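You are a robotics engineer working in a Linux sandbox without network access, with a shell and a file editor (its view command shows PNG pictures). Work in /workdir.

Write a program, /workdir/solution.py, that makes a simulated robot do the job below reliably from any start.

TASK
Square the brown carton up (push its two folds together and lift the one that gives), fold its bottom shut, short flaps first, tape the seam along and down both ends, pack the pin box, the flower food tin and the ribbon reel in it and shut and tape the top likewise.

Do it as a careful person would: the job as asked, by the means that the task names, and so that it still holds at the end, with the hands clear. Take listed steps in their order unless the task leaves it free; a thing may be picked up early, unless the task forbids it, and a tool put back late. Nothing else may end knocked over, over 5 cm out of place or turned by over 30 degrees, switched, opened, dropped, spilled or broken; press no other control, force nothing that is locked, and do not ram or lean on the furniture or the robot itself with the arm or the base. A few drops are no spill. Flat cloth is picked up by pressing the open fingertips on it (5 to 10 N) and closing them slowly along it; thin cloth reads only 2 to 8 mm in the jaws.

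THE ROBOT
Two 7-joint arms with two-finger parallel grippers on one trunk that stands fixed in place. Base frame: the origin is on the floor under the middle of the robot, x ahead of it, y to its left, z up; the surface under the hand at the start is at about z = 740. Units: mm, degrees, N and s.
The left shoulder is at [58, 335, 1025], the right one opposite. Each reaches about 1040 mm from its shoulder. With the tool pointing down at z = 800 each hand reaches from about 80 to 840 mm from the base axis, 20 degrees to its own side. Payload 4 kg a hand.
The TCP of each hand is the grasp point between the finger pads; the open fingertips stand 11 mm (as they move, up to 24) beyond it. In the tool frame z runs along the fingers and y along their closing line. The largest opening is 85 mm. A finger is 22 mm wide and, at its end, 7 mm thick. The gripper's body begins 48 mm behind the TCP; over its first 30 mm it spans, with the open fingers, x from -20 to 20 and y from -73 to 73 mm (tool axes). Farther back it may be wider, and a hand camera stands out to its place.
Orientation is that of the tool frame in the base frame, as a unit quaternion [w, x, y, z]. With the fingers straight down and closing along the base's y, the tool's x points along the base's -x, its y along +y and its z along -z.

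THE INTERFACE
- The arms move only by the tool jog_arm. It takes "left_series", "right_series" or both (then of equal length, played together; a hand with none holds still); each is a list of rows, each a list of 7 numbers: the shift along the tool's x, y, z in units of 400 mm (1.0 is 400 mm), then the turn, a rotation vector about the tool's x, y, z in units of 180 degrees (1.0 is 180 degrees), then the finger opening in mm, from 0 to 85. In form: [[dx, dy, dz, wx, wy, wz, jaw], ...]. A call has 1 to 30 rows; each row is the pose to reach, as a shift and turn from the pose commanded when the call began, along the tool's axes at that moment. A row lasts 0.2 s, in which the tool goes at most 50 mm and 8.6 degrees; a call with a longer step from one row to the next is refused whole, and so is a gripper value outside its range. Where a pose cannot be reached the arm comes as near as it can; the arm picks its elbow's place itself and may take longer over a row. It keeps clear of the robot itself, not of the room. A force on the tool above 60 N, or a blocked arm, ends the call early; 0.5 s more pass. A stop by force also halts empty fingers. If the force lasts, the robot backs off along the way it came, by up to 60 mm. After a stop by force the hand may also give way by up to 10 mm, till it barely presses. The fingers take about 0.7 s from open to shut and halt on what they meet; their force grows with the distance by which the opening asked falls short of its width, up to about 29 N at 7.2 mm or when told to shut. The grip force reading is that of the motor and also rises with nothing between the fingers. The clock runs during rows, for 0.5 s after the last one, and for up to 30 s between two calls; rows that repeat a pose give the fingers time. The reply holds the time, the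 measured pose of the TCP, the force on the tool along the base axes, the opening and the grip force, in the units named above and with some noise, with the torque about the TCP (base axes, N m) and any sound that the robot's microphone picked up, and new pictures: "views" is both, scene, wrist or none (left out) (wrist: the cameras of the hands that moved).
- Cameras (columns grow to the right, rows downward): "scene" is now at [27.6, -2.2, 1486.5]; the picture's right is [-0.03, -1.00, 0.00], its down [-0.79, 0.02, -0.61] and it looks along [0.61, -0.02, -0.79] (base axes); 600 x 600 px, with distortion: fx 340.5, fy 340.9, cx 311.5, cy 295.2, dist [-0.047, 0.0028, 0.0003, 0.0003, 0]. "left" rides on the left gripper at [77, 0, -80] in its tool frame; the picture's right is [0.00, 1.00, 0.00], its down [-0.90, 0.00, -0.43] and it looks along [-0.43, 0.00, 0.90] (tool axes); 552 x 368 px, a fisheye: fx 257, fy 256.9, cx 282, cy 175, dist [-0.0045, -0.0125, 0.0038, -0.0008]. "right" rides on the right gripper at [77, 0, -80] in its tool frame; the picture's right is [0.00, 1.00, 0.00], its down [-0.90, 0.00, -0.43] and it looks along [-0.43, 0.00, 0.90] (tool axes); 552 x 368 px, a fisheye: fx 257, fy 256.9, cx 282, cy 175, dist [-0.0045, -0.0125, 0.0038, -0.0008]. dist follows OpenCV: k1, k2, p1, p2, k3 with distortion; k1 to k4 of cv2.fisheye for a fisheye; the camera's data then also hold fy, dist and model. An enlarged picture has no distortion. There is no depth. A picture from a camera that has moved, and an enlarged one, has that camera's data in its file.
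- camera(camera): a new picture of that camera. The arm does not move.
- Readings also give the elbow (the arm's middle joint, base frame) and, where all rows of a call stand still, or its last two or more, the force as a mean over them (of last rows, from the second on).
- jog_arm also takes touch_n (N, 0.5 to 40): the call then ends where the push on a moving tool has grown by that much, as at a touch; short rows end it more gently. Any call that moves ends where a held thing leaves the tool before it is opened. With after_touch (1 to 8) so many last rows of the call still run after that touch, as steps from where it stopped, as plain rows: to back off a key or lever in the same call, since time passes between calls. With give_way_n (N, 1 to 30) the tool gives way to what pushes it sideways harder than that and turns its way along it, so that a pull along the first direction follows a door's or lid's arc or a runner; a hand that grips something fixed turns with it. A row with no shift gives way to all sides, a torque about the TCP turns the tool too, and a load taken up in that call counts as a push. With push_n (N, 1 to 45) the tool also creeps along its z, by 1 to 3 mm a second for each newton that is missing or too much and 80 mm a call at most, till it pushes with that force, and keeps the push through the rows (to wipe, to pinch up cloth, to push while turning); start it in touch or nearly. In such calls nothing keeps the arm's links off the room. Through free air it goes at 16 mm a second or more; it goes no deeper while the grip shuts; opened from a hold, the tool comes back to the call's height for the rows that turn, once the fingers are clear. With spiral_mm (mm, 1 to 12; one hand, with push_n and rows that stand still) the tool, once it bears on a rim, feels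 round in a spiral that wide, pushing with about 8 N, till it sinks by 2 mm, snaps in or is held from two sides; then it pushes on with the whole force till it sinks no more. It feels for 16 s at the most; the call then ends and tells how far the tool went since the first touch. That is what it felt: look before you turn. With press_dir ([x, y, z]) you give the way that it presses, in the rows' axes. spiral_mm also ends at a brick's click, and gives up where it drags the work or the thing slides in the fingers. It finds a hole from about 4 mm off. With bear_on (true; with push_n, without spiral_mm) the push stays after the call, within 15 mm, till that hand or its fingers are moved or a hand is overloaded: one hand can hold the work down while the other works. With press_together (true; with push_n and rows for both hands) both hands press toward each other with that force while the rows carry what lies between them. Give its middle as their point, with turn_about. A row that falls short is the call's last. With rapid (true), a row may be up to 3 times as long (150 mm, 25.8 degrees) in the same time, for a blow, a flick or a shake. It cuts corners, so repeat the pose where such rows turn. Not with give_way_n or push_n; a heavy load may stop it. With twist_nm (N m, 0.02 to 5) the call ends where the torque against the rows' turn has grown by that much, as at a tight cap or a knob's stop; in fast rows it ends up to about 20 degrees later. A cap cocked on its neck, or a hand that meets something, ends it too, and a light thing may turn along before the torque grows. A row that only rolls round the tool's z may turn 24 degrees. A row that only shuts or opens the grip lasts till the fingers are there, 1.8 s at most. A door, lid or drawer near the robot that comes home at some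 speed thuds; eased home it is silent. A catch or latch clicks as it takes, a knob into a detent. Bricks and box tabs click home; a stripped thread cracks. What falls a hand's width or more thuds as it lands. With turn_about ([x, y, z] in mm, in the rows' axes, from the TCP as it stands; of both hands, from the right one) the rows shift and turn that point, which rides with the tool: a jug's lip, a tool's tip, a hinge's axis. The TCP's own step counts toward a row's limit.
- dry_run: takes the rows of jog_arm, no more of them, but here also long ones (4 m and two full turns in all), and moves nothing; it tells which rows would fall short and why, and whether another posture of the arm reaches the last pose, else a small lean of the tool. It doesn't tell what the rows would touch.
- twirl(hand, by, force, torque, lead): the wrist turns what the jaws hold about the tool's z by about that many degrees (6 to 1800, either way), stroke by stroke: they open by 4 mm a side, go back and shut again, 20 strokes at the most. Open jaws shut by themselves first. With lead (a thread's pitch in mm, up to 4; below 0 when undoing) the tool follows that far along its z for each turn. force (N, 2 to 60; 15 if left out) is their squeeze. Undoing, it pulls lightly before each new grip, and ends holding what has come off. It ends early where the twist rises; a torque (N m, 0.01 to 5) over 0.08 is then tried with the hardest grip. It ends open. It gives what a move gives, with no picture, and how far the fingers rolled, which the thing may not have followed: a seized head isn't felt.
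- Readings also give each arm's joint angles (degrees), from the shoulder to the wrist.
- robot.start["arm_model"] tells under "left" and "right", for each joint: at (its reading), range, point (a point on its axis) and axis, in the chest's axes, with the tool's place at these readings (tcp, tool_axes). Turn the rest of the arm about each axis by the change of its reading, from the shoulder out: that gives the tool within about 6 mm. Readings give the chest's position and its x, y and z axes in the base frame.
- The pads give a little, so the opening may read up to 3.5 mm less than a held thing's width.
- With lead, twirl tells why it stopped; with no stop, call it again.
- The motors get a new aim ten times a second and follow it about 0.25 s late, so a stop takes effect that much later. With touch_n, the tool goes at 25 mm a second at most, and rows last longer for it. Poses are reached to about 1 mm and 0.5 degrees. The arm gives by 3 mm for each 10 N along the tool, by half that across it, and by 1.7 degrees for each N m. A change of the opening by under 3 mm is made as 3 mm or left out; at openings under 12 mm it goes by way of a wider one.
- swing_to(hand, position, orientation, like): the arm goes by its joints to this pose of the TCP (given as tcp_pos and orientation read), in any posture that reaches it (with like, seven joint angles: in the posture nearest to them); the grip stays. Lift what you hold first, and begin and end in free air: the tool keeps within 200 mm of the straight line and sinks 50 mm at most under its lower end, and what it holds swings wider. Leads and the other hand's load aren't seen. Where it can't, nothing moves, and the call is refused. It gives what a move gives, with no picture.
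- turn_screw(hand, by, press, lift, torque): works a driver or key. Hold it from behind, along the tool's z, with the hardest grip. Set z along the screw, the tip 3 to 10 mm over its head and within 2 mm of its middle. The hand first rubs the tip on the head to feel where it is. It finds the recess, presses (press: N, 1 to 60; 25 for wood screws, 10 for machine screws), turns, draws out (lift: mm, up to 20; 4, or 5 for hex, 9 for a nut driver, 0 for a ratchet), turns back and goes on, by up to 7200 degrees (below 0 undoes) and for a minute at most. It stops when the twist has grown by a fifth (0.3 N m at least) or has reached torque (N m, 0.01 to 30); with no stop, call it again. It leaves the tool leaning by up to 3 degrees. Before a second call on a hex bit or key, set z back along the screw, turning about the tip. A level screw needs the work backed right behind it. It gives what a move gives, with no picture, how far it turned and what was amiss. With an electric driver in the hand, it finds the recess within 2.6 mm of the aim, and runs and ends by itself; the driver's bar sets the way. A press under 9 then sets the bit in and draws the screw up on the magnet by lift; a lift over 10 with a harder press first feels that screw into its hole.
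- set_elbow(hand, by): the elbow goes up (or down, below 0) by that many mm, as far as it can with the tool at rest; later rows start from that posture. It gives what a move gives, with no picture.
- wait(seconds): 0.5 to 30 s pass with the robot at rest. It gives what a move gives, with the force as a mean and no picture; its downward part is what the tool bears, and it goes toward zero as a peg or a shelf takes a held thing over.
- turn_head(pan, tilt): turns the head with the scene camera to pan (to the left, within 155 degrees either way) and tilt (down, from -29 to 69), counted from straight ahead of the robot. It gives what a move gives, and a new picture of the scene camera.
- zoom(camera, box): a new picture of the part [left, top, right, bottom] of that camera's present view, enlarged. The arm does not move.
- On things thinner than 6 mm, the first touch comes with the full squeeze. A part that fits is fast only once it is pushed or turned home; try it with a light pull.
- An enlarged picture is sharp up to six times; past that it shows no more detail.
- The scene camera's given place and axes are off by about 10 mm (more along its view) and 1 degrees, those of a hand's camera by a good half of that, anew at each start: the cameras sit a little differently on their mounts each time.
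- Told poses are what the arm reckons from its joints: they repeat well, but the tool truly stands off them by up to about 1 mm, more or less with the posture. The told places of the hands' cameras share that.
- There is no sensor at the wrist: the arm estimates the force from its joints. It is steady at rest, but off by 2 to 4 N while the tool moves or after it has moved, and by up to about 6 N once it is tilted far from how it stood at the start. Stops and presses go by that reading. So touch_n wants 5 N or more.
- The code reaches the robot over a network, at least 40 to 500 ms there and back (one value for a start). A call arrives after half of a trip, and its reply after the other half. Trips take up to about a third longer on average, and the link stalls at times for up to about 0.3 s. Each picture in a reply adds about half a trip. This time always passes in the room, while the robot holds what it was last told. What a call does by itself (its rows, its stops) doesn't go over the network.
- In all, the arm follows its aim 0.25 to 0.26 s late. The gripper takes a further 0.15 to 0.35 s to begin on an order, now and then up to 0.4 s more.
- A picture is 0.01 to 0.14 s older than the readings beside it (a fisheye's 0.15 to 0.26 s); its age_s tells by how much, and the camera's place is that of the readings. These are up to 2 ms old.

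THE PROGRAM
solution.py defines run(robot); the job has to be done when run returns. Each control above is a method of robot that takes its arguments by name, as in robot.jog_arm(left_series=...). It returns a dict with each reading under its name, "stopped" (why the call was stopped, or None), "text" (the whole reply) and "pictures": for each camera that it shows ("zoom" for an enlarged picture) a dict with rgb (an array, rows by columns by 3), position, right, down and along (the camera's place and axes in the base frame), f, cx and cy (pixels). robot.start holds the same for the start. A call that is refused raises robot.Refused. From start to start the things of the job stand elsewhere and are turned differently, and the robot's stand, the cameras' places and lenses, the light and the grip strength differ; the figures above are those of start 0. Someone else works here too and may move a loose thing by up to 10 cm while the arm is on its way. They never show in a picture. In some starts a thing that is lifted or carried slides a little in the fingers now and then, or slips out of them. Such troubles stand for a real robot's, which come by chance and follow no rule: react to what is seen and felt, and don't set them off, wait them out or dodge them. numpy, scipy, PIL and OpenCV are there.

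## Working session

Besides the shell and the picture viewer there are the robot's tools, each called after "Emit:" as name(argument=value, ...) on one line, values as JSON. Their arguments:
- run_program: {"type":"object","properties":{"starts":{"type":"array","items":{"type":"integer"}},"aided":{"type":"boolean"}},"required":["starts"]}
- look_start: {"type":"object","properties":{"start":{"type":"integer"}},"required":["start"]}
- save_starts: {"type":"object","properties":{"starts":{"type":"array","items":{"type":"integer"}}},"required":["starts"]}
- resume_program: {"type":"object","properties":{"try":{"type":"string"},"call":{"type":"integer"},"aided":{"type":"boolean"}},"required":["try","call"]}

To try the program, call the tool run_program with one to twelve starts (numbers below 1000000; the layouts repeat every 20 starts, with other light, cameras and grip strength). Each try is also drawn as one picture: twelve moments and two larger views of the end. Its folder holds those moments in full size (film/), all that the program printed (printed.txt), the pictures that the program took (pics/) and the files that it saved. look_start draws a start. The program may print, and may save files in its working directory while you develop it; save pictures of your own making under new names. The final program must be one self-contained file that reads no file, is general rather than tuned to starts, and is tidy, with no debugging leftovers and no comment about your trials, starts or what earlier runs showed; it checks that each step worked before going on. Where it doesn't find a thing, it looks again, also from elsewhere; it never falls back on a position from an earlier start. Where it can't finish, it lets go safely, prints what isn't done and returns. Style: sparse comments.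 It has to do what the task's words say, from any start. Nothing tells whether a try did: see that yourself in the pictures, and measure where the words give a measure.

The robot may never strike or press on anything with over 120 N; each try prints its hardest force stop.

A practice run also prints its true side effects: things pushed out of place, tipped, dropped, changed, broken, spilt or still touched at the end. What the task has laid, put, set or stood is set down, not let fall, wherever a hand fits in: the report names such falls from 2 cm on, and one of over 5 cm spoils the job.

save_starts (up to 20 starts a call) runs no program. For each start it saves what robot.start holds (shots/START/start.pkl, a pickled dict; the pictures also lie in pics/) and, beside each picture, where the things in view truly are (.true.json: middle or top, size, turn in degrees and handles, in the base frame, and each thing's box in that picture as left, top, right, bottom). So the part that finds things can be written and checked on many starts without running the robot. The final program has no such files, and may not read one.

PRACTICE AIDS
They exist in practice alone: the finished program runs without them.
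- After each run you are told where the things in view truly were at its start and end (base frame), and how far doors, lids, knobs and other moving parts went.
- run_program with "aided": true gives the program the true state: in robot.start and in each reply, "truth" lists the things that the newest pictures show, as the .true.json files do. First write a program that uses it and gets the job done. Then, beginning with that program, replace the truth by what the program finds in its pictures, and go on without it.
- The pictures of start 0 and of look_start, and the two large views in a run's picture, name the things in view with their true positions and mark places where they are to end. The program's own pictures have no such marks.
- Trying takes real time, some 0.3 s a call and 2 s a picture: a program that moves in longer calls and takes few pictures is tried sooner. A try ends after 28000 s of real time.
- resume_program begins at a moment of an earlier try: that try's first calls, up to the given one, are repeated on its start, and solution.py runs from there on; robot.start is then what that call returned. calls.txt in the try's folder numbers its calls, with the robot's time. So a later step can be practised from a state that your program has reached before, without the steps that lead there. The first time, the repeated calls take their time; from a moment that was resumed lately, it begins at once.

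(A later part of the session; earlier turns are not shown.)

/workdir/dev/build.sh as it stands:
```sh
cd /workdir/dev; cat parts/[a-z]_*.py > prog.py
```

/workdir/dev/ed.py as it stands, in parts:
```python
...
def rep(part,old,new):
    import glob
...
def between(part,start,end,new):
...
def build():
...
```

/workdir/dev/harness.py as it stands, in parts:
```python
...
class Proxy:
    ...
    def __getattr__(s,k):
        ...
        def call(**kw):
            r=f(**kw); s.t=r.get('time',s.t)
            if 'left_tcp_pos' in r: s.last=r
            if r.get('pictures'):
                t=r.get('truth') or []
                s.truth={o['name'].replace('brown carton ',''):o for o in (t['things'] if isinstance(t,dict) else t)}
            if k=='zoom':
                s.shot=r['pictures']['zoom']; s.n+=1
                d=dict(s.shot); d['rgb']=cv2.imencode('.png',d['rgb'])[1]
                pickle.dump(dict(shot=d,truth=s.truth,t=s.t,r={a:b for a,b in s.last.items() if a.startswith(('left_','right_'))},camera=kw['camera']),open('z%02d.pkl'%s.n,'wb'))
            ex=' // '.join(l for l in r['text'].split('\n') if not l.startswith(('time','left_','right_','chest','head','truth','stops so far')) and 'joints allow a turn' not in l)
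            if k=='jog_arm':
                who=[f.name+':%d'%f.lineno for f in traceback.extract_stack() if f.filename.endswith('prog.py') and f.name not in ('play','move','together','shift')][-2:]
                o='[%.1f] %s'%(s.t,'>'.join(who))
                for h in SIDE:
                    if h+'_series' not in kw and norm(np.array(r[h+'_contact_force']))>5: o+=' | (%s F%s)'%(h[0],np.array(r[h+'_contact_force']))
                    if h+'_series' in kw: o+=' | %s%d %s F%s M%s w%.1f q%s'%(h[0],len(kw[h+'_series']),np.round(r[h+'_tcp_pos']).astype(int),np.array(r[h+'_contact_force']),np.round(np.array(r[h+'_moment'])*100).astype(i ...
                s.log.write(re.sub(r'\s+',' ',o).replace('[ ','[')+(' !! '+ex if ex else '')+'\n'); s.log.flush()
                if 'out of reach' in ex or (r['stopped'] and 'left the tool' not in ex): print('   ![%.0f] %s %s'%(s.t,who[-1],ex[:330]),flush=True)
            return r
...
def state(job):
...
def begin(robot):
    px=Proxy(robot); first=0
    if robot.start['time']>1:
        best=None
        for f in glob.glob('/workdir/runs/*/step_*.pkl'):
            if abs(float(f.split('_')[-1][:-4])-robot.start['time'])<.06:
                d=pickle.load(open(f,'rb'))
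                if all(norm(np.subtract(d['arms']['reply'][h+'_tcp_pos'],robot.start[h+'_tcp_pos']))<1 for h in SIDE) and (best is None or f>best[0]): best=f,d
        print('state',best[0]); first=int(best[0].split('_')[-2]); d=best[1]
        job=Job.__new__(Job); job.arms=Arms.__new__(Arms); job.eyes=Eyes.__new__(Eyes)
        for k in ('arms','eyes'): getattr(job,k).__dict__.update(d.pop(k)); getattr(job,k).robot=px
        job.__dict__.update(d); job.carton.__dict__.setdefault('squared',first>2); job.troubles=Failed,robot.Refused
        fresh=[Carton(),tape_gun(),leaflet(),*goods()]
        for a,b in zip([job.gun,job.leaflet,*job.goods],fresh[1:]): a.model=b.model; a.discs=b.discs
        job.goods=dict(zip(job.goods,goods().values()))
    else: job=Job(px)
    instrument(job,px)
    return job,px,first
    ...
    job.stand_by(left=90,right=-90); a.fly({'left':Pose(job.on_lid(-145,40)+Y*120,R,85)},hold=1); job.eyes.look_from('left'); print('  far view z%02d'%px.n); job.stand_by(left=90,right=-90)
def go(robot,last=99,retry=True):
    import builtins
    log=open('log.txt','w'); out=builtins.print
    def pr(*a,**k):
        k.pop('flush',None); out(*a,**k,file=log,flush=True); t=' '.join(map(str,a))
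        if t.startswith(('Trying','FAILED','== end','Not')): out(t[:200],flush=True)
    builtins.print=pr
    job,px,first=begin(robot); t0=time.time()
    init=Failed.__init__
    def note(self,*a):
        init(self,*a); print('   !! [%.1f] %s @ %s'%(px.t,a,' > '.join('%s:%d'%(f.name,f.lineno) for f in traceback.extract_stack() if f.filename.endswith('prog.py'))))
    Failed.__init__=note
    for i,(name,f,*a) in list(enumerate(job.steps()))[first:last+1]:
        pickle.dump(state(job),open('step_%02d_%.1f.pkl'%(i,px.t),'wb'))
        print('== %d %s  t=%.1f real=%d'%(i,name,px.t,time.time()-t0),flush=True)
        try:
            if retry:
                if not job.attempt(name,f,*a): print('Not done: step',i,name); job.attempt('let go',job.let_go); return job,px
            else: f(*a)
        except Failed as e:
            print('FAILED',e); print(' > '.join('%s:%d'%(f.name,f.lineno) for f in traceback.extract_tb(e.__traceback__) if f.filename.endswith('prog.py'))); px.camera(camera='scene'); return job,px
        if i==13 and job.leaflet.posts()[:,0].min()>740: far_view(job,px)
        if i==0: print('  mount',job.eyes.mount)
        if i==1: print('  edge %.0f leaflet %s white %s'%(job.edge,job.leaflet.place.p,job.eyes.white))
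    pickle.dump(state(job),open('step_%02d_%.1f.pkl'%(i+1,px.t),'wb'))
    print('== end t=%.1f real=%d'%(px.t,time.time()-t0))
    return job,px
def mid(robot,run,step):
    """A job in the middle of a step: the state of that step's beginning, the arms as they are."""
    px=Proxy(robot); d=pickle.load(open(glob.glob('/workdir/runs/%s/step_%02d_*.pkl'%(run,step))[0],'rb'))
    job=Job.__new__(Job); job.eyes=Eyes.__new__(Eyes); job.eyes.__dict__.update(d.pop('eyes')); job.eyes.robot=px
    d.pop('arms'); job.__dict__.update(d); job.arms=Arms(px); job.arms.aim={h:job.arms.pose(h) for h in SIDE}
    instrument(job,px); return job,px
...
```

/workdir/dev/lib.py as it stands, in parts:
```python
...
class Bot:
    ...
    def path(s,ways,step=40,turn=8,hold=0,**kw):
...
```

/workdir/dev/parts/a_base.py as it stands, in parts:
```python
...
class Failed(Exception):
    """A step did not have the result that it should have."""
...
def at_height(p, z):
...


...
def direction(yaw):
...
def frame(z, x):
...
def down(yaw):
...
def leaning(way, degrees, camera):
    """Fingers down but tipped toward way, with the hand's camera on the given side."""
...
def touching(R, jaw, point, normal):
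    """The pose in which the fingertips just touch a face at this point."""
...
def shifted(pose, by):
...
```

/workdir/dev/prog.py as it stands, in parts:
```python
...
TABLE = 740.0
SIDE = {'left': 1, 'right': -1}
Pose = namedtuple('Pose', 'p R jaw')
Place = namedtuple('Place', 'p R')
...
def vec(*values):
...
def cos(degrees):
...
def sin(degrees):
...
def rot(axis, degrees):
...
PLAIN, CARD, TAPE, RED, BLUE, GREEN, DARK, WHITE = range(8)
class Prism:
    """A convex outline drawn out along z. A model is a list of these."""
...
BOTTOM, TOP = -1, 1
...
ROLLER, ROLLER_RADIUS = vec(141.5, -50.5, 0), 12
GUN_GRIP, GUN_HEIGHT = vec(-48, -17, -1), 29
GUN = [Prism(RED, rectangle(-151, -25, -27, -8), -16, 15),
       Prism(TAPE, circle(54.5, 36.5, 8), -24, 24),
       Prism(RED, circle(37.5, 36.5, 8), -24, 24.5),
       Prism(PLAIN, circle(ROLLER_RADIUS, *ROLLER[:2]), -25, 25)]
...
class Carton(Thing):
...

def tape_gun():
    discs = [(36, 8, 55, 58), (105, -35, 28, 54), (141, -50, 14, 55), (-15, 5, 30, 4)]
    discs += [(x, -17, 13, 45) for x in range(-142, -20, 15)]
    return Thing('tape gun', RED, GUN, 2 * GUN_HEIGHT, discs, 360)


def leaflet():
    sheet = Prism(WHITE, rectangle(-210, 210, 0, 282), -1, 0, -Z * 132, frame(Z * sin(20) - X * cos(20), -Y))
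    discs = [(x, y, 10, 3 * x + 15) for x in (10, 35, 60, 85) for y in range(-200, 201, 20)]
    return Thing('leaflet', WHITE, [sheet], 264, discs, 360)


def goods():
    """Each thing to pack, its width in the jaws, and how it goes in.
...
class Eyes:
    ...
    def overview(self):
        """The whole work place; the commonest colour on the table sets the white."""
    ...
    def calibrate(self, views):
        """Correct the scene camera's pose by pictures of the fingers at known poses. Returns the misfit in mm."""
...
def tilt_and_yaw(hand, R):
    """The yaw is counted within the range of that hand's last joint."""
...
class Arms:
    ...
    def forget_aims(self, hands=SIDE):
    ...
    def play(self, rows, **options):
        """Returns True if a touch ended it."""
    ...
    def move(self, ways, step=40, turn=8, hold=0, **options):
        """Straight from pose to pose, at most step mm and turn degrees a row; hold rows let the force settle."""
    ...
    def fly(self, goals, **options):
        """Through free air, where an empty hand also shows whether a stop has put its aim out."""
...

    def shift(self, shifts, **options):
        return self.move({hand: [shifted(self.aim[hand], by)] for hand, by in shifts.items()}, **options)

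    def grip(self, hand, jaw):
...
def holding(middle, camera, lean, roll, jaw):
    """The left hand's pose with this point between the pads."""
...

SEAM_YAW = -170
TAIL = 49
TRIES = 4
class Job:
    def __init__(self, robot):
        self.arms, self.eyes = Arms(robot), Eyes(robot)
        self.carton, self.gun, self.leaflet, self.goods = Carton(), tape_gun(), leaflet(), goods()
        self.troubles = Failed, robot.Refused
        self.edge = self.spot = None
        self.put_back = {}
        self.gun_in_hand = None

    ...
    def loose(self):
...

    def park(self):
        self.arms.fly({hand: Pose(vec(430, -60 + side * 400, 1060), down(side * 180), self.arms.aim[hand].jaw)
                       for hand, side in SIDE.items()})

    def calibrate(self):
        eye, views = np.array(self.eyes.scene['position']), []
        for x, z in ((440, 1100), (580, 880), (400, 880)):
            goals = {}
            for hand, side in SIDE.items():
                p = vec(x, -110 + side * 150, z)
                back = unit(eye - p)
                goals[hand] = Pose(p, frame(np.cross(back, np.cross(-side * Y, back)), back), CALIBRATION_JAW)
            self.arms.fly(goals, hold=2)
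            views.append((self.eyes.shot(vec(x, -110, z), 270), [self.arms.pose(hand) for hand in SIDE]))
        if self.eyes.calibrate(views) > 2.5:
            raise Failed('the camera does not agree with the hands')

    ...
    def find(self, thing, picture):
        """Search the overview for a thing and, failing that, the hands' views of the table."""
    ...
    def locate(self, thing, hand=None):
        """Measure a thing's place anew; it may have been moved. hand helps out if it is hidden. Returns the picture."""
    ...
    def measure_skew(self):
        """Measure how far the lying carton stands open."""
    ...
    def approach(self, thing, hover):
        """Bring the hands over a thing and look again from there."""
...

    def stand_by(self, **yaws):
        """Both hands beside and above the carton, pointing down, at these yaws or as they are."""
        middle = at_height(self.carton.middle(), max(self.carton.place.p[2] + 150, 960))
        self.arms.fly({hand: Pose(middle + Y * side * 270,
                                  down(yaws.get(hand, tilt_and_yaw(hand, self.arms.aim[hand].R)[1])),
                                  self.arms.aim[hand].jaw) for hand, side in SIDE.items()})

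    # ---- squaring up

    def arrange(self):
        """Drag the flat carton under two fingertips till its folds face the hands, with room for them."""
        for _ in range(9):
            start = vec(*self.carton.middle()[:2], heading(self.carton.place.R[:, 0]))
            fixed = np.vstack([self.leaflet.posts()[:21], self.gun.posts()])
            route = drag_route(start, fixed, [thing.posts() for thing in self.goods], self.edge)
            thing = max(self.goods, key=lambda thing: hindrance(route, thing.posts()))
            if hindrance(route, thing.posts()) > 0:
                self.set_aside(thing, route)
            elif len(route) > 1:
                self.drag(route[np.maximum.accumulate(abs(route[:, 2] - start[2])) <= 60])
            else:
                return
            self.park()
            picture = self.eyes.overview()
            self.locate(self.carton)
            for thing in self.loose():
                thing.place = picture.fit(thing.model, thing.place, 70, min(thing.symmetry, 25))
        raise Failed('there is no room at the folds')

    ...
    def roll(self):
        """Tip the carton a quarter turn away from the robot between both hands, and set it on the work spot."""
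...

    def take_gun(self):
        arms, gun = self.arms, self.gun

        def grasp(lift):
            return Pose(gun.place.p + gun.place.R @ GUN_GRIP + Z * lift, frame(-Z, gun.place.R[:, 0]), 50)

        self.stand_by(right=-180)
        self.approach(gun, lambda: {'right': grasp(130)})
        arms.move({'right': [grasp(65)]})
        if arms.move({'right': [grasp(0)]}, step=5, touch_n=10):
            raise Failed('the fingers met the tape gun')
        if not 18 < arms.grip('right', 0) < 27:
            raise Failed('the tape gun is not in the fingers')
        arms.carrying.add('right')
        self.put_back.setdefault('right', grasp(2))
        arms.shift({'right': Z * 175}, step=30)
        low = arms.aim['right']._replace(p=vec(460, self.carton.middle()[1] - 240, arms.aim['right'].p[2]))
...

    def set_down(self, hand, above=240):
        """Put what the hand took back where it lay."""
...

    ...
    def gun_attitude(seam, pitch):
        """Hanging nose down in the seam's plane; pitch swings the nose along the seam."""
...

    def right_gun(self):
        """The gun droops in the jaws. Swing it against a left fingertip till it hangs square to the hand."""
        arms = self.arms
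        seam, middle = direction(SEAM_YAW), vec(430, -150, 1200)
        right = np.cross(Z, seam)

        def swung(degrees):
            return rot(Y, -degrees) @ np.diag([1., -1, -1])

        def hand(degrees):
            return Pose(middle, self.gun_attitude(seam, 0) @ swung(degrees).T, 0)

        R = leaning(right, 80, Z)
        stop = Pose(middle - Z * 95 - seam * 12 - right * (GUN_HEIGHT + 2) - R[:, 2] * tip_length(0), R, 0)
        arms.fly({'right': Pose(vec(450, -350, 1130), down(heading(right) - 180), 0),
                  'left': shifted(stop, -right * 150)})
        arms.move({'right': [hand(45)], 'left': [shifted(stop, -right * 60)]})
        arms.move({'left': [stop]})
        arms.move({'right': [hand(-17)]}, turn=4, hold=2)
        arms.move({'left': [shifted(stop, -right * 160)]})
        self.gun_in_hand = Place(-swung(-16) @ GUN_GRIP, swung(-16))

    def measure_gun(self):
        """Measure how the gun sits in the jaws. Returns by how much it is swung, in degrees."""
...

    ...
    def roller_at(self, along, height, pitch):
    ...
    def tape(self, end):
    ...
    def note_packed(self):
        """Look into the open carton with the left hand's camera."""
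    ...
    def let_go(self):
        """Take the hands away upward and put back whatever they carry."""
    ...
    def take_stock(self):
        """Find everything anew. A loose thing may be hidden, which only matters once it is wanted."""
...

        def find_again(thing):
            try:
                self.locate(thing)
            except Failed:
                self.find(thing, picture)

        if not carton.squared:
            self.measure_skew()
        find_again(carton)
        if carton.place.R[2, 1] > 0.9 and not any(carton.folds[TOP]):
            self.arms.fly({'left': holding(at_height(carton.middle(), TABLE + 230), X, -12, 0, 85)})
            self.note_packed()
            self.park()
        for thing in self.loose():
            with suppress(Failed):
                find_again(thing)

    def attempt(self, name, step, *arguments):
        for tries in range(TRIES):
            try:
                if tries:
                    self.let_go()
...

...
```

```bash
cd /workdir/dev; cat ed.py; python3 - <<'EOF'
from ed import *
rep('b',"""GUN_GRIP, GUN_HEIGHT = vec(-48, -17, -1), 29
""","""GUN_GRIP, HANDLE_END, GUN_HEIGHT = vec(-48, -17, -1), vec(-132, -17, 0), 29
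""")
between('b',"def tape_gun():","def leaflet():",'''class Gun(Thing):
    least_score = 0.7

    def __init__(self):
        plate = Prism(PLAIN, [(137, -57), (143, -49), (126, -26), (77, 12), (-37, 23), (-42, -33), (101, -46)], -29, -27)
        discs = [(36, 8, 55, 58), (105, -35, 28, 54), (141, -50, 14, 55), (-15, 5, 30, 4)]
        discs += [(x, -17, 13, 45) for x in range(-142, -20, 15)]
        super().__init__('tape gun', RED, GUN + [plate], 2 * GUN_HEIGHT, discs, 360)

    def rests(self):
        return [Place(Z * (TABLE + GUN_HEIGHT), np.eye(3)), Place(Z * (TABLE + 27), rot(Y, -4) @ rot(X, 180))]


''')
rep('f',"Carton(), tape_gun(), leaflet(), goods()","Carton(), Gun(), leaflet(), goods()")
rep('d',"""    def shift(self, shifts, **options):""",'''    def flipped(self, hand):
        """Whether the wrist is bent the wrong way, in which it soon runs into its joints' ends."""
        return self.reply[hand + '_joint angles'][5] < 0

    def swing(self, hand, goal):
        """By the joints, into the kind of posture in which the arm began."""
        orientation = np.roll(Rotation.from_matrix(goal.R).as_quat(), 1)
        self.reply = self.robot.swing_to(hand=hand, position=goal.p.tolist(), orientation=orientation.tolist(),
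                                         like=list(self.robot.start[hand + '_joint angles']))
        self.forget_aims()

    def shift(self, shifts, **options):''')
between('f',"    def park(self):","    def calibrate(self):",'''    def park(self):
        arms = self.arms
        goals = {hand: Pose(vec(430, -60 + side * 400, 1060), down(side * 180), arms.aim[hand].jaw)
                 for hand, side in SIDE.items()}
        for hand in filter(arms.flipped, SIDE):
            arms.swing(hand, goals[hand])
        arms.fly(goals)

''')
between('f',"    def stand_by(self, **yaws):","    # ---- squaring up",'''    def stand_by(self, **yaws):
        """Both hands beside and above the carton, pointing down, at these yaws or as they are."""
        arms, middle = self.arms, at_height(self.carton.middle(), max(self.carton.place.p[2] + 150, 960))
        goals = {hand: Pose(middle + Y * side * 270, down(yaws.get(hand, tilt_and_yaw(hand, arms.aim[hand].R)[1])),
                            arms.aim[hand].jaw) for hand, side in SIDE.items()}
        arms.fly(goals)
        if any(map(arms.flipped, SIDE)):
            self.park()
            arms.fly(goals)

''')
between('f',"    def take_gun(self):","    def set_down(self",'''    def grip_gun(self, point, facing=1):
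        arms, gun = self.arms, self.gun

        def grasp(lift):
            return Pose(gun.place.p + gun.place.R @ point + Z * lift, frame(-Z, facing * gun.place.R[:, 0]), 50)

        self.stand_by(right=-180)
        self.approach(gun, lambda: {'right': grasp(130)})
        arms.move({'right': [grasp(65)]})
        if arms.move({'right': [grasp(0)]}, step=5, touch_n=10):
            raise Failed('the fingers met the tape gun')
        if not 18 < arms.grip('right', 0) < 27:
            raise Failed('the tape gun is not in the fingers')
        arms.carrying.add('right')
        # It comes down nose first and slides forward as it settles.
        self.put_back.setdefault('right', shifted(grasp(2), -8 * gun.place.R[:, 0]))

    def turn_gun_over(self):
        """Hang the gun by the end of its handle, swing it under the hand and lay it down on its other side."""
        arms, facing = self.arms, np.sign(self.gun.place.R[0, 0])
        goal = Place(self.spot + vec(45, -265, GUN_HEIGHT), rot(Z, -15))
        nose, length = goal.R[:, 0], ROLLER[0] + ROLLER_RADIUS - HANDLE_END[0]

        def raised(degrees):
            swing = (length * nose - GUN_HEIGHT * Z) * (1 - cos(degrees)) + length * Z * sin(degrees)
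            return Pose(goal.p + goal.R @ HANDLE_END + swing, leaning(nose, 0.75 * degrees, -facing * nose), 0)

        self.grip_gun(HANDLE_END, facing)
        arms.shift({'right': Z * 270}, step=20)
        arms.fly({'right': shifted(raised(80), Z * 25)})
        arms.move({'right': [raised(degrees) for degrees in range(80, -1, -10)]}, step=15, hold=1)
        arms.carrying.discard('right')
        arms.grip('right', 50)
        arms.shift({'right': Z * 130})
        self.gun.place = goal

    def beside_carton(self, z):
        return vec(500, self.carton.middle()[1] - 205, z)

    def take_gun(self):
        """Bring the gun beside the carton with its nose just off the table, and turn it away from there."""
        arms = self.arms
        if self.gun.place.R[2, 2] < 0:
            self.turn_gun_over()
        self.grip_gun(GUN_GRIP)
        arms.shift({'right': Z * 115}, step=25)
        arms.move({'right': [Pose(self.beside_carton(arms.aim['right'].p[2]), down(-180), 0)]}, step=15, turn=4)
        arms.move({'right': [Pose(self.beside_carton(TABLE + 180), down(RIGHTING_YAW - 90), 0)]}, turn=6)

''')
between('f',"    def right_gun(self):","    def measure_gun(self):",'''    def right_gun(self):
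        """The gun droops in the jaws. Swing it against a left fingertip till it hangs square to the hand."""
        arms, middle = self.arms, self.beside_carton(TABLE + 315)
        plane = direction(RIGHTING_YAW)
        right = np.cross(Z, plane)

        def swung(degrees):
            return rot(Y, -degrees) @ np.diag([1., -1, -1])

        def hand(degrees):
            return Pose(middle, self.gun_attitude(plane, 0) @ swung(degrees).T, 0)

        stop = touching(leaning(-Y, 60, Z), 0, middle - Z * 95 - plane * 12 - right * GUN_HEIGHT, -right)
        clear = shifted(stop, Y * 130 + Z * 70)
        arms.move({'right': [shifted(hand(45), Z * max(0, arms.aim['right'].p[2] - middle[2])), hand(45)]}, step=25)
        arms.fly({'left': clear})
        arms.move({'left': [stop]})
        arms.move({'right': [hand(-17)]}, turn=4, hold=2)
        arms.move({'left': [clear]})
        arms.fly({'left': Pose(at_height(clear.p + Y * 280, 1020), down(100), 0)})
        self.gun_in_hand = Place(-swung(-16) @ GUN_GRIP, swung(-16))

''')
rep('f',"""            self.locate(self.carton)
            arms.fly({'right': self.roller_at(-145, 95, 5)})
""","""            self.locate(self.carton)
            arms.shift({'right': Z * 140})
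            arms.fly({'right': self.roller_at(-145, 95, 5)})
""")
rep('f',"SEAM_YAW = -170\n","SEAM_YAW, RIGHTING_YAW = -170, -195\n")
between('f',"        def find_again(thing):","    def attempt(self",'''        def find_again(thing):
            try:
                self.locate(thing)
            except Failed:
                self.find(thing, picture)

        if not carton.squared:
            self.measure_skew()
        find_again(carton)
        if carton.place.R[2, 1] > 0.9 and not any(carton.folds[TOP]):
            self.arms.fly({'left': holding(at_height(carton.middle(), TABLE + 230), X, -12, 0, 85)})
            self.note_packed()
            self.park()
        for thing in self.loose():
            with suppress(Failed):
                if thing is self.gun:
                    self.find(thing, picture)
                else:
                    find_again(thing)

''')
build()
EOF
sed -i 's/fresh=\[Carton(),tape_gun(),/fresh=[Carton(),Gun(),/; s/        for a,b in zip(\[job.gun,job.leaflet/        job.gun.__class__=Gun\n        for a,b in zip([job.gun,job.leaflet/' harness.py
python3 - <<'EOF'
s=open('/workdir/dev/harness.py').read()
s=s.replace("    d.pop('arms'); job.__dict__.update(d);","    d.pop('arms'); job.__dict__.update(d); job.troubles=Failed,robot.Refused; job.gun.__class__=Gun; job.gun.model=Gun().model;")
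s=s.replace("""            if k=='jog_arm':
                who""","""            if k=='swing_to': print('   swing',kw['hand'],r[kw['hand']+'_joint angles'],ex[:200])
            if k=='jog_arm':
                who""")
open('/workdir/dev/harness.py','w').write(s)
EOF
cd /workdir; cat > solution.py <<'EOF'
import sys; sys.path.insert(0,'/workdir/dev')
from harness import *
def run(robot):
    job,px=mid(robot,'052_start38',6); a=job.arms; a.aim['right']=a.aim['right']._replace(jaw=0); home=a.aim['right']
    job.put_back['right']=home._replace(jaw=50)
    h,step,way=145,40,Y
    for k in range(6):
        a.shift({'right':Z*h},step=30)
        s=shifted(home,Z*h-way*70); a.move({'right':[s]},step=20)
        rows=[shifted(s,way*step*k) for k in range(1,2)]+[shifted(s,way*min(130,step*k))._replace(jaw=45) for k in range(2,6)]
        try: a.play({'right':rows})
        except Failed as e: print(e)
        a.carrying.clear()
        job.let_go(); job.take_stock()
        print('gun',job.gun.place.p,job.gun.place.R[2,2],flush=True)
        if job.gun.place.R[2,2]<0: break
        job.grip_gun(GUN_GRIP); a.shift({'right':Z*110},step=30); a.fly({'right':shifted(home,Z*110)}); a.move({'right':[shifted(home,Z*3)]},step=15); h+=15
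    pickle.dump(state(job),open('step_06_%.1f.pkl'%px.t,'wb'))
    job.tape(BOTTOM)
EOF
```

```text
import subprocess
def rep(part,old,new):
    import glob
    p=glob.glob('/workdir/dev/parts/%s_*.py'%part)[0]; s=open(p).read()
    assert s.count(old)==1,(s.count(old),old[:80])
    open(p,'w').write(s.replace(old,new))
def between(part,start,end,new):
    import glob
    p=glob.glob('/workdir/dev/parts/%s_*.py'%part)[0]; s=open(p).read()
    assert s.count(start)==1,(s.count(start),start)
    a=s.index(start); b=s.index(end,a+1) if end else len(s)
    open(p,'w').write(s[:a]+new+s[b:])
def build():
    subprocess.run('sh /workdir/dev/build.sh; cd /workdir/dev; python3 -c "import prog"; wc -l prog.py; awk \'length>120{print FILENAME": "FNR" long"}\' prog.py',shell=True)
1619 prog.py
prog.py: 262 long
```

Emit:
resume_program(try="052_start38", call=103, aided=true)

```text
start 38: the program crashed; ended at 521 s after 152 calls; force stops 0; side effects: none; picture: runs/056_start38/film.png
truly, at the start (base frame, mm): pin box middle [608.0, 184.0, 754.0], turned 132.0 degrees; brown carton inside top [597.0, -17.0, 813.0], turned -114.0 degrees; flower food tin middle [789.0, 249.0, 760.0], turned -75.0 degrees; ribbon reel middle [436.0, 92.0, 755.0], turned -175.0 degrees; brown carton back bottom flap middle [502.0, -127.0, 751.0], turned to 0.0 degrees (shut 90.0, open 0.0); brown carton back wall middle [580.0, -163.0, 751.0], turned to 178.0 degrees (shut 90.0, open 0.0); brown carton back top flap middle [659.0, -199.0, 751.0], turned to 0.0 degrees (shut 90.0, open 0.0); brown carton front bottom flap middle [559.0, 0.0, 742.0], turned to 0.0 degrees (shut 90.0, open 0.0); brown carton left bottom flap middle [575.0, 26.0, 748.0], turned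 to 0.0 degrees (shut 90.0, open 0.0); brown carton left wall middle [650.0, -8.0, 748.0], turned to 2.0 degrees (shut 90.0, open 0.0); brown carton front top flap middle [717.0, -71.0, 742.0], turned to 0.0 degrees (shut 90.0, open 0.0); brown carton left top flap middle [725.0, -42.0, 748.0], turned to 0.0 degrees (shut 90.0, open 0.0); red tape gun middle [586.0, -401.0, 769.0], turned 1.0 degrees; carton leaflet middle [887.0, -76.0, 873.0], turned -96.0 degrees
truly, at the end (base frame, mm): brown carton middle [519.0, -207.0, 861.0], turned 8.0 degrees; pin box middle [608.0, 184.0, 754.0], turned 132.0 degrees; brown carton inside top [509.0, -136.0, 906.0], turned 8.0 degrees; flower food tin middle [789.0, 249.0, 760.0], turned -75.0 degrees; ribbon reel middle [436.0, 92.0, 755.0], turned -175.0 degrees; red tape gun middle [511.0, -364.0, 769.0], turned -18.0 degrees; brown carton front bottom flap middle [515.0, -182.0, 937.0], turned to 45.8 degrees (shut 90.0, open 0.0); brown carton front top flap middle [518.0, -207.0, 775.0], turned to 1.1 degrees (shut 90.0, open 0.0); brown carton left bottom flap middle [445.0, -145.0, 910.0], turned to 87.5 degrees (shut 90.0, open 0.0); brown carton left wall middle [409.0, -149.0, 861.0], turned to 88.7 degrees (shut 90.0, open 0.0); brown carton back bottom flap middle [506.0, -89.0, 938.0], turned to 44.5 degrees (shut 90.0, open 0.0); brown carton right bottom flap middle [576.0, -126.0, 903.0], turned to 98.9 degrees (shut 90.0, open 0.0); brown carton left top flap middle [409.0, -149.0, 779.0], turned to 0.0 degrees (shut 90.0, open 0.0); brown carton back wall middle [502.0, -64.0, 861.0], turned to 91.3 degrees (shut 90.0, open 0.0); brown carton right wall middle [611.0, -122.0, 861.0], turned to 88.7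 degrees (shut 90.0, open 0.0); brown carton right top flap middle [611.0, -122.0, 779.0], turned to -0.0 degrees (shut 90.0, open 0.0)
truly, parts that move: brown carton back bottom flap turns from 90 (shut) to 0 (open) degrees: 0 at the start, 0 to 44.5 on the way, 44.5 at the end; brown carton back wall turns from 90 (shut) to 0 (open) degrees: 178 at the start, 91.3 to 178 on the way, 91.3 at the end; brown carton back top flap turns from 90 (shut) to 0 (open) degrees: 0 at the start, 0 to 0.1 on the way, 0.1 at the end; brown carton front bottom flap turns from 90 (shut) to 0 (open) degrees: 0 at the start, 0 to 45.8 on the way, 45.8 at the end; brown carton left bottom flap turns from 90 (shut) to 0 (open) degrees: 0 at the start, 0 to 87.5 on the way, 87.5 at the end; brown carton left wall turns from 90 (shut) to 0 (open) degrees: 2 at the start, 2 to 88.7 on the way, 88.7 at the end; brown carton front top flap turns from 90 (shut) to 0 (open) degrees: 0 at the start, 0 to 1.1 on the way, 1.1 at the end; brown carton left top flap turns from 90 (shut) to 0 (open) degrees: 0 at the start, 0 to 0 on the way, 0 at the end
0 1.27 carton [ 507.9 -135.6  861.5] yaw 8.0 skew 88 ERR [-0.9  0.4  0.5] [0.  0.  0.5] true skew 88 folds 45/98/44/87 1/?/?/0 
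  [427] z31 1.18 tape gun [ 563.8 -368.1  769. ] yaw -0.5 ERR [0.8 0.9 0. ] 0.5 
  [427] z32 1.66 pin box [608.1 184.  754. ] yaw 131.9 ERR [ 0.1 -0.   0. ] -0.1 
  [427] z33 1.68 ribbon reel [434.9  91.6 755. ] yaw 0.0 ERR [-1.1 -0.4  0. ] 0.0 
  [427] z34 1.47 flower food tin [788.  249.2 760. ] yaw 0.0 ERR [-1.   0.2  0. ] 0.0 
gun [ 563.8 -368.1  769. ] 1.0
  [446] z35 1.09 tape gun [ 563.7 -367.7  769. ] yaw -0.3 ERR [0.7 1.3 0. ] 0.7 
  [470] z37 1.26 carton [ 507.9 -135.6  861.5] yaw 8.0 skew 88 ERR [-0.9  0.4  0.5] [0.  0.  0.5] true skew 88 folds 45/98/44/87 1/?/?/0 
  [470] z38 1.11 tape gun [ 531.8 -359.8  769. ] yaw -23.8 ERR [1.8 0.2 0. ] 0.2 
  [470] z39 1.66 pin box [608.1 184.  754. ] yaw 131.9 ERR [ 0.1 -0.   0. ] -0.1 
  [470] z40 1.68 ribbon reel [434.9  91.6 755. ] yaw 0.0 ERR [-1.1 -0.4  0. ] 0.0 
  [470] z41 1.47 flower food tin [788.  249.2 760. ] yaw 0.0 ERR [-1.   0.2  0. ] 0.0 
gun [ 531.8 -359.8  769. ] 0.9999999999999999
   resync left [ 0.8 -0.5 -0.8] [1.3 0.3] ['grip_gun', 'stand_by', 'fly']
  [490] z42 0.94 tape gun [ 531.8 -359.4  769. ] yaw -23.6 ERR [1.8 0.6 0. ] 0.4 
  [506] z44 1.00 tape gun [ 510.2 -448.1  769. ] yaw -3.2 ERR [1.2 0.9 0. ] 0.8 
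  [510] z45 1.16 tape gun [ 510.2 -448.7  769. ] yaw -3.6 ERR [1.2 0.3 0. ] 0.4 
Traceback (most recent call last):
  File "solution.py", line 19, in run
    job.tape(BOTTOM)
    ~~~~~~~~^^^^^^^^
  File "/workdir/dev/prog.py", line 1444, in tape
    self.take_gun()
    ~~~~~~~~~~~~~^^
  File "/workdir/dev/prog.py", line 1291, in take_gun
    arms.move({'right': [Pose(self.beside_carton(arms.aim['right'].p[2]), down(-180), 0)]}, step=15, turn=4)
    ~~~~~~~~~^^^^^^^^^^^^^^^^^^^^^^^^^^^^^^^^^^^^^^^^^^^^^^^^^^^^^^^^^^^^^^^^^^^^^^^^^^^^^^^^^^^^^^^^^^^^^^^
  File "/workdir/dev/prog.py", line 620, in move
    return self.play({hand: poses[1:] + poses[-1:] * hold for hand, poses in rows.items()}, **options)
           ~~~~~~~~~^^^^^^^^^^^^^^^^^^^^^^^^^^^^^^^^^^^^^^^^^^^^^^^^^^^^^^^^^^^^^^^^^^^^^^^^^^^^^^^^^^
  File "/workdir/dev/prog.py", line 594, in play
    raise Failed('it slipped out of the fingers')
prog.Failed: it slipped out of the fingers
```

```bash
cd /workdir; tail -2 runs/055_start38/calls.txt; cat > solution.py <<'EOF'
import sys; sys.path.insert(0,'/workdir/dev')
from harness import *
def run(robot):
    quiet()
    job,px=mid(robot,'052_start38',6); a=job.arms
    job.put_back['right']=Pose(vec(534,-389,771),down(-182),50)
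    job.let_go(); job.take_stock()
    pickle.dump(state(job),open('step_06_%.1f.pkl'%px.t,'wb'))
    job.attempt('tape',job.tape,BOTTOM)
EOF
python3 - <<'EOF'
s=open('/workdir/dev/harness.py').read()
s=s.replace("""def go(robot,last=99,retry=True):
    import builtins
""","""def quiet():
    import builtins
""").replace("""    builtins.print=pr
    job,px,first""","""    builtins.print=pr
def go(robot,last=99,retry=True):
    quiet()
    job,px,first""")
open('/workdir/dev/harness.py','w').write(s)
EOF
sed -n 262p dev/prog.py
```

```text
150 317.6 s jog_arm
151 317.7 s camera
        plate = Prism(PLAIN, [(137, -57), (143, -49), (126, -26), (77, 12), (-37, 23), (-42, -33), (101, -46)], -29, -27)
```

Emit:
resume_program(try="055_start38", call=151, aided=true)

```text
start 38: the program ran to its end; ended at 494 s after 69 calls; force stops 1, the hardest at 73 N; side effects: none; picture: runs/057_start38/film.png
truly, at the start (base frame, mm): pin box middle [608.0, 184.0, 754.0], turned 132.0 degrees; brown carton inside top [597.0, -17.0, 813.0], turned -114.0 degrees; flower food tin middle [789.0, 249.0, 760.0], turned -75.0 degrees; ribbon reel middle [436.0, 92.0, 755.0], turned -175.0 degrees; brown carton back bottom flap middle [502.0, -127.0, 751.0], turned to 0.0 degrees (shut 90.0, open 0.0); brown carton back wall middle [580.0, -163.0, 751.0], turned to 178.0 degrees (shut 90.0, open 0.0); brown carton back top flap middle [659.0, -199.0, 751.0], turned to 0.0 degrees (shut 90.0, open 0.0); brown carton front bottom flap middle [559.0, 0.0, 742.0], turned to 0.0 degrees (shut 90.0, open 0.0); brown carton left bottom flap middle [575.0, 26.0, 748.0], turned to 0.0 degrees (shut 90.0, open 0.0); brown carton left wall middle [650.0, -8.0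, 748.0], turned to 2.0 degrees (shut 90.0, open 0.0); brown carton front top flap middle [717.0, -71.0, 742.0], turned to 0.0 degrees (shut 90.0, open 0.0); brown carton left top flap middle [725.0, -42.0, 748.0], turned to 0.0 degrees (shut 90.0, open 0.0); red tape gun middle [586.0, -401.0, 769.0], turned 1.0 degrees; carton leaflet middle [887.0, -76.0, 873.0], turned -96.0 degrees
truly, at the end (base frame, mm): brown carton middle [520.0, -206.0, 861.0], turned 8.0 degrees; pin box middle [608.0, 184.0, 754.0], turned 132.0 degrees; brown carton inside top [510.0, -135.0, 906.0], turned 8.0 degrees; flower food tin middle [789.0, 249.0, 760.0], turned -75.0 degrees; ribbon reel middle [436.0, 92.0, 755.0], turned -175.0 degrees; brown carton back wall middle [503.0, -64.0, 861.0], turned to 91.3 degrees (shut 90.0, open 0.0); brown carton back bottom flap middle [508.0, -99.0, 912.0], turned to 90.4 degrees (shut 90.0, open 0.0); brown carton front bottom flap middle [515.0, -171.0, 912.0], turned to 90.2 degrees (shut 90.0, open 0.0); red tape gun middle [583.0, -373.0, 769.0], turned -2.0 degrees; brown carton left bottom flap middle [446.0, -145.0, 908.0], turned to 90.8 degrees (shut 90.0, open 0.0); brown carton right bottom flap middle [577.0, -125.0, 903.0], turned to 98.9 degrees (shut 90.0, open 0.0); brown carton front top flap middle [520.0, -206.0, 775.0], turned to 0.6 degrees (shut 90.0, open 0.0); brown carton back top flap middle [503.0, -64.0, 775.0], turned to 0.6 degrees (shut 90.0, open 0.0); brown carton left wall middle [411.0, -149.0, 861.0], turned to 88.7 degrees (shut 90.0, open 0.0); brown carton right wall middle [612.0, -120.0, 861.0], turned to 88.7 degrees (shut 90.0, open 0.0); brown carton left top flap middle [411.0, -149.0, 779.0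], turned to 0.0 degrees (shut 90.0, open 0.0)
truly, parts that move: brown carton back bottom flap turns from 90 (shut) to 0 (open) degrees: 0 at the start, 0 to 90.4 on the way, 90.4 at the end; brown carton back wall turns from 90 (shut) to 0 (open) degrees: 178 at the start, 91.3 to 178 on the way, 91.3 at the end; brown carton back top flap turns from 90 (shut) to 0 (open) degrees: 0 at the start, -0.6 to 0.6 on the way, 0.6 at the end; brown carton front bottom flap turns from 90 (shut) to 0 (open) degrees: 0 at the start, 0 to 90.3 on the way, 90.2 at the end; brown carton left bottom flap turns from 90 (shut) to 0 (open) degrees: 0 at the start, 0 to 90.8 on the way, 90.8 at the end; brown carton left wall turns from 90 (shut) to 0 (open) degrees: 2 at the start, 2 to 88.7 on the way, 88.7 at the end; brown carton front top flap turns from 90 (shut) to 0 (open) degrees: 0 at the start, 0 to 1.8 on the way, 0.6 at the end; brown carton left top flap turns from 90 (shut) to 0 (open) degrees: 0 at the start, 0 to 0 on the way, 0 at the end
```

```bash
cd /workdir/runs/057_start38; cut -c1-400 log.txt; cut -c1-260 moves.txt | head -36
```

```text
  [328] z02 1.26 carton [ 507.9 -135.6  861.5] yaw 8.0 skew 88 ERR [-0.9  0.4  0.5] [0.  0.  0.5] true skew 88 folds 45/98/44/87 1/?/?/0 
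  [328] z03 1.08 tape gun [ 592.1 -456.4  769. ] yaw 36.3 ERR [0.1 0.6 0. ] 0.3 
  [328] z04 1.66 pin box [608.1 184.  754. ] yaw 132.3 ERR [0.1 0.  0. ] 0.3 
  [328] z05 1.67 ribbon reel [434.9  91.6 755. ] yaw 0.0 ERR [-1.1 -0.4  0. ] 0.0 
  [328] z06 1.48 flower food tin [788.4 249.6 760. ] yaw 0.0 ERR [-0.6  0.6  0. ] 0.0 
  [348] z07 1.07 tape gun [ 592.1 -456.4  769. ] yaw 36.3 ERR [0.1 0.6 0. ] 0.3 
  [381] z08 1.26 carton [ 507.9 -135.6  861.5] yaw 8.0 skew 88 ERR [-0.9  0.4  0.5] [0.  0.  0.5] true skew 88 folds 45/98/44/87 1/?/0/0 
  [387] z09 0.92 gun in hand [ 42.3 -17.   -7.4] -11.559622304728572 true [ 43.5 -17.5  -7.6] tau -11.4
   resync right [12.   1.5  0.4] [12.1  1. ] ['tape', 'lay_tape', 'tape_near_end']
  [494] z10 1.12 carton [ 508.9 -134.4  861.5] yaw 8.6 skew 88 ERR [-0.2  0.6  0.5] [0.  0.  0.5] true skew 88 folds 90/98/90/90 0/?/0/0 
   folds [90, 90]
  [494] z10 1.12 carton [ 508.9 -134.4  861.5] yaw 8.6 skew 88 ERR [-0.2  0.6  0.5] [0.  0.  0.5] true skew 88 folds 90/98/90/90 0/?/0/0 
   tape (-95, 0) True [[3, -17, -56], [8, -11, -52]]
   tape (-30, 0) True [[12, -4, -25], [13, -2, -23]]
   tape (35, 0) True [[18, 10, 4], [20, 11, 7]]
   tape (103.5, -30) True [[11, -5, -29], [14, -2, -24]]
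[322.4] let_go:1549>grip:655 | l1 [510 135 1012] F[0.7 0.1 0.7] M[4 -1 16] w0.0 q[-11 42 -67 77 38 85 27]
[323.2] let_go:1549>grip:655 | r1 [590 -388 1055] F[0.9 -0.1 -0.3] M[2 20 1] w85.0 q[-33 19 -38 90 18 53 -9]
[324.5] let_go:1552 | l3 [510 135 1061] F[-1.8 0.5 -1.2] M[7 -29 9] w0.0 q[-10 39 -68 70 35 92 29] | r3 [590 -388 1075] F[1. -1. -1.2] M[8 11 -3] w85.0 q[-34 19 -38 87 17 56 -7]
[325.3] let_go:1555 | l1 [510 135 1060] F[-1.6 0.6 -0.9] M[7 -20 16] w0.0 q[-10 39 -67 70 36 92 29] | r1 [590 -388 1075] F[1.2 -1.1 -1.3] M[9 14 -3] w85.0 q[-34 19 -38 87 17 56 -7]
[328.2] park:787>fly:634 | l11 [429 340 1060] F[0.3 -0.7 0.1] M[25 12 4] w0.0 q[-46 16 -57 93 13 78 -13] | r11 [430 -460 1059] F[0.8 -0.3 -0.4] M[12 14 -9] w85.0 q[-48 14 -36 90 8 78 11]
[346.3] stand_by:907>fly:634 | l6 [509 135 1012] F[-0.1 0.6 0.7] M[-8 -7 10] w0.0 q[-4 34 -49 78 26 80 -44] | r6 [510 -406 1011] F[1.1 -1.2 -1.2] M[24 8 -8] w85.0 q[-34 26 -36 85 16 74 -4]
[347.9] approach:895>fly:634 | r5 [565 -499 898] F[2. -0.3 -0.4] M[8 46 -6] w49.9 q[-41 44 -40 80 29 66 33]
[349.9] take_gun:1289>grip_gun:1253 | r2 [565 -499 833] F[1.2 -0.9 -0.4] M[4 28 -20] w49.9 q[-39 49 -37 84 32 58 31]
[353.1] take_gun:1289>grip_gun:1254 | r13 [565 -498 767] F[1.4 0. 0. ] M[9 23 -8] w49.9 q[-38 54 -34 87 36 50 28]
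[354.5] grip_gun:1256>grip:655 | r1 [565 -498 769] F[2.7 -1.5 -0.6] M[15 -2 -15] w21.8 q[-38 54 -34 87 36 50 27]
[356.1] tape:1444>take_gun:1290 | r5 [564 -499 883] F[0.6 0.2 -5.1] M[-47 39 -15] w21.8 q[-40 44 -38 82 29 64 32]
[359.4] tape:1444>take_gun:1291 | r12 [501 -340 882] F[0.7 -0.2 -5.1] M[1 46 -17] w21.8 q[-23 32 -32 101 21 52 -18]
[363.6] tape:1444>take_gun:1292 | r18 [501 -341 920] F[0.5 -1.3 -6.2] M[43 -1 18] w21.8 q[-5 25 -5 99 2 56 -105]
[365.6] tape:1446>right_gun:1325 | r7 [501 -341 1054] F[1.5 1. -5.6] M[8 40 3] w21.8 q[-43 24 -18 94 -38 77 -66]
[370.0] right_gun:1326>fly:634 | l15 [521 -157 1042] F[-0.2 0.4 0.4] M[7 12 10] w0.0 q[-11 66 -86 85 38 33 32] | (r F[1.6 0.3 -5.5])
[372.2] tape:1446>right_gun:1327 | l4 [522 -288 973] F[-0.7 0.6 -0.6] M[-22 9 9] w0.0 q[8 72 -76 73 43 26 30] | (r F[1.5 0.1 -5.5])
[376.4] tape:1446>right_gun:1328 | (l F[1.5 5.6 2.8]) | r18 [501 -344 1053] F[2.1 -4.2 -8.5] M[-23 -18 56] w21.8 q[-58 61 -28 100 -63 94 -30]
[378.6] tape:1446>right_gun:1329 | l4 [521 -157 1043] F[0.4 0.1 0.7] M[7 10 6] w0.0 q[-11 67 -87 85 39 33 32] | (r F[2.9 1.5 -6.3])
[381.1] right_gun:1330>fly:634 | l9 [520 121 1020] F[0. -0.7 -0.2] M[15 -8 20] w0.0 q[-8 44 -69 73 40 88 25] | (r F[2.8 1.3 -6.3])
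[384.2] attempt:1592>tape:1448 | r4 [499 -341 1195] F[3.5 0.2 -4.8] M[2 -22 77] w21.8 q[-61 46 -34 100 -72 98 -45]
[387.1] tape:1449>fly:634 | r7 [703 -110 1196] F[3.5 0.7 -5.2] M[4 -13 78] w21.8 q[-16 69 -36 42 -72 93 -82]
[390.5] lay_tape:1400>run_roller:1353 | r7 [697 -112 1048] F[2.2 0.6 -6.2] M[17 -19 40] w21.8 q[-17 78 -32 44 -66 95 -70]
[393.8] hold_lid:1360>fly:634 | l13 [480 10 1027] F[0.6 -0.2 -0.1] M[15 9 21] w56.6 q[6 48 -82 80 62 92 90] | (r F[2. 0.7 -6.7])
[395.5] lay_tape:1402>hold_lid:1361 | l5 [480 -140 992] F[1.8 -0.5 -0.2] M[10 33 19] w56.6 q[31 57 -72 56 68 95 90] | (r F[2.2 1.2 -6.6])
[398.6] lay_tape:1402>hold_lid:1362 | l12 [480 -140 934] F[0.5 -0.9 11.7] M[3 16 22] w58.5 q[29 60 -71 63 70 89 85] | (r F[2.3 1.2 -6.8])
[400.0] tape_far_end:1372>run_roller:1353 | (l F[0.5 -0.4 11.7]) | r4 [686 -113 1047] F[2.3 1.2 -6.3] M[19 -15 62] w21.8 q[-18 76 -32 48 -66 94 -68]
[402.0] tape_far_end:1375>run_roller:1353 | (l F[0.4 -0.4 11.5]) | r7 [670 -116 1048] F[4.8 1.9 -6.8] M[33 -65 49] w21.8 q[-19 74 -32 54 -65 93 -64]
[403.2] tape_far_end:1375>run_roller:1353 | (l F[0.2 -0.3 11.4]) | r3 [667 -116 1048] F[7.2 1.6 -7.2] M[37 -89 51] w21.8 q[-20 74 -32 55 -65 93 -63] !! heard: rip
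[404.5] tape_far_end:1375>run_roller:1353 | (l F[-1.2 0. 11.8]) | r3 [664 -117 1048] F[8.7 1.5 -7.2] M[67 -132 55] w21.8 q[-20 74 -32 56 -65 93 -62]
[407.7] tape_far_end:1381>run_roller:1353 | (l F[-1.4 0.2 11.9]) | r13 [654 -118 1085] F[7.4 0.9 -7.9] M[50 -117 28] w22.2 q[-21 70 -33 59 -66 92 -60] !! heard: rip, rip
[413.6] lay_tape:1406>run_roller:1353 | (l F[-1. 0. 11.7]) | r26 [592 -126 1112] F[2.4 -0.7 -4.7] M[18 -22 35] w21.8 q[-26 63 -36 71 -63 93 -42]
[415.4] lay_tape:1408>run_roller:1353 | (l F[-0.4 -0.6 11.5]) | r6 [573 -129 1111] F[1.9 0.1 -0.2] M[38 -19 30] w21.8 q[-28 62 -37 75 -62 92 -36] !! heard: rip
[417.2] lay_tape:1408>run_roller:1353 | (l F[-0.5 -0.5 11.5]) | r6 [551 -132 1110] F[3.2 0.5 1.4] M[45 -55 45] w21.8 q[-29 60 -37 80 -62 91 -32] !! heard: rip
[419.1] lay_tape:1408>run_roller:1353 | (l F[-0.6 -0.4 11.5]) | r6 [531 -134 1110] F[3.4 0.2 2.2] M[28 -52 45] w21.8 q[-31 59 -37 85 -62 91 -29] !! heard: rip
[420.8] lay_tape:1411>leave_lid:1366 | l10 [480 -127 973] F[0.4 -0.5 -1. ] M[-4 10 15] w56.6 q[28 58 -73 61 69 93 88] !! stopped in row 3 (left hand): the held thing left the tool; the commanded pose is now the measured one
[423.4] lay_tape:1411>leave_lid:1366 | l9 [480 51 996] F[-0.1 -1.4 -0.6] M[25 -8 21] w56.6 q[-2 48 -84 89 63 86 88] | (r F[2.5 -0.3 -4.7])
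```

View /workdir/runs/057_start38/film.png

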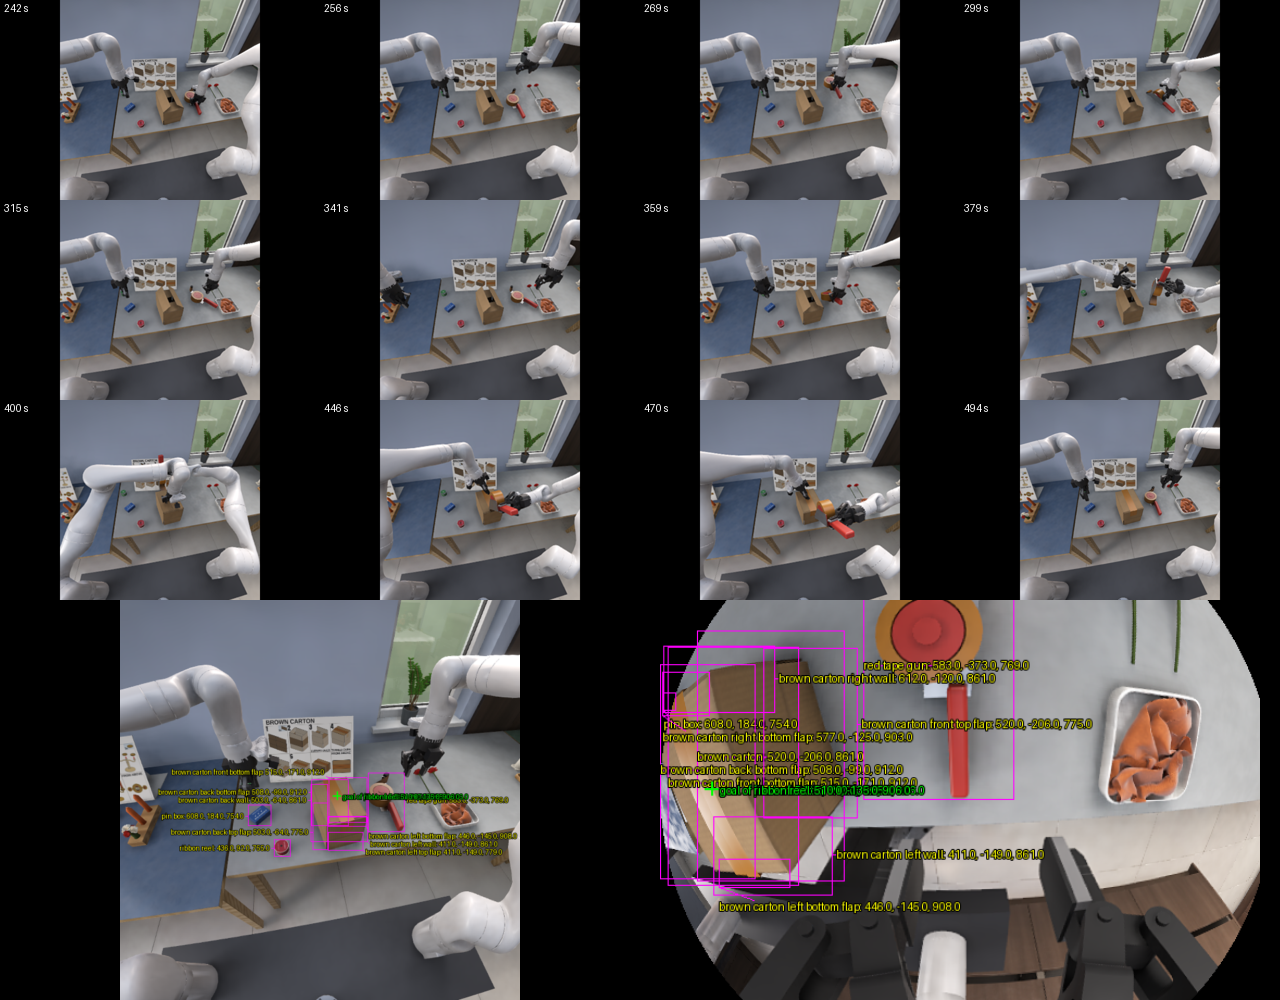

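```bash
cd /workdir; grep -c "force" runs/057_start38/moves.txt; cd dev; python3 - <<'EOF'
from ed import *
rep('b',"""        plate = Prism(PLAIN, [(137, -57), (143, -49), (126, -26), (77, 12), (-37, 23), (-42, -33), (101, -46)], -29, -27)
""","""        plate = [(137, -57), (143, -49), (126, -26), (77, 12), (-37, 23), (-42, -33), (101, -46)]
""")
rep('b',"GUN + [plate]","GUN + [Prism(PLAIN, plate, -29, -27)]")
build()
EOF
cd ..; cat > solution.py <<'EOF'
import sys; sys.path.insert(0,'/workdir/dev')
from harness import *
def run(robot):
    quiet()
    job,px,first=begin(robot); a=job.arms
    def check():
        job.let_go(); job.find(job.gun,job.eyes.overview())
    job.locate(job.gun)
    job.turn_gun_over(); check()
    job.turn_gun_over(); check()
    # turn it round, for the other way of taking it
    job.grip_gun(GUN_GRIP); a.shift({'right':Z*115}); a.fly({'right':Pose(vec(600,-440,884),down(-290),0)}); a.shift({'right':-Z*112},step=12); a.carrying.clear(); a.grip('right',50); a.shift({'right':Z*130})
    check(); job.turn_gun_over(); check()
    job.attempt('tape',job.tape,BOTTOM)
EOF
```

```text
0
1619 prog.py
```

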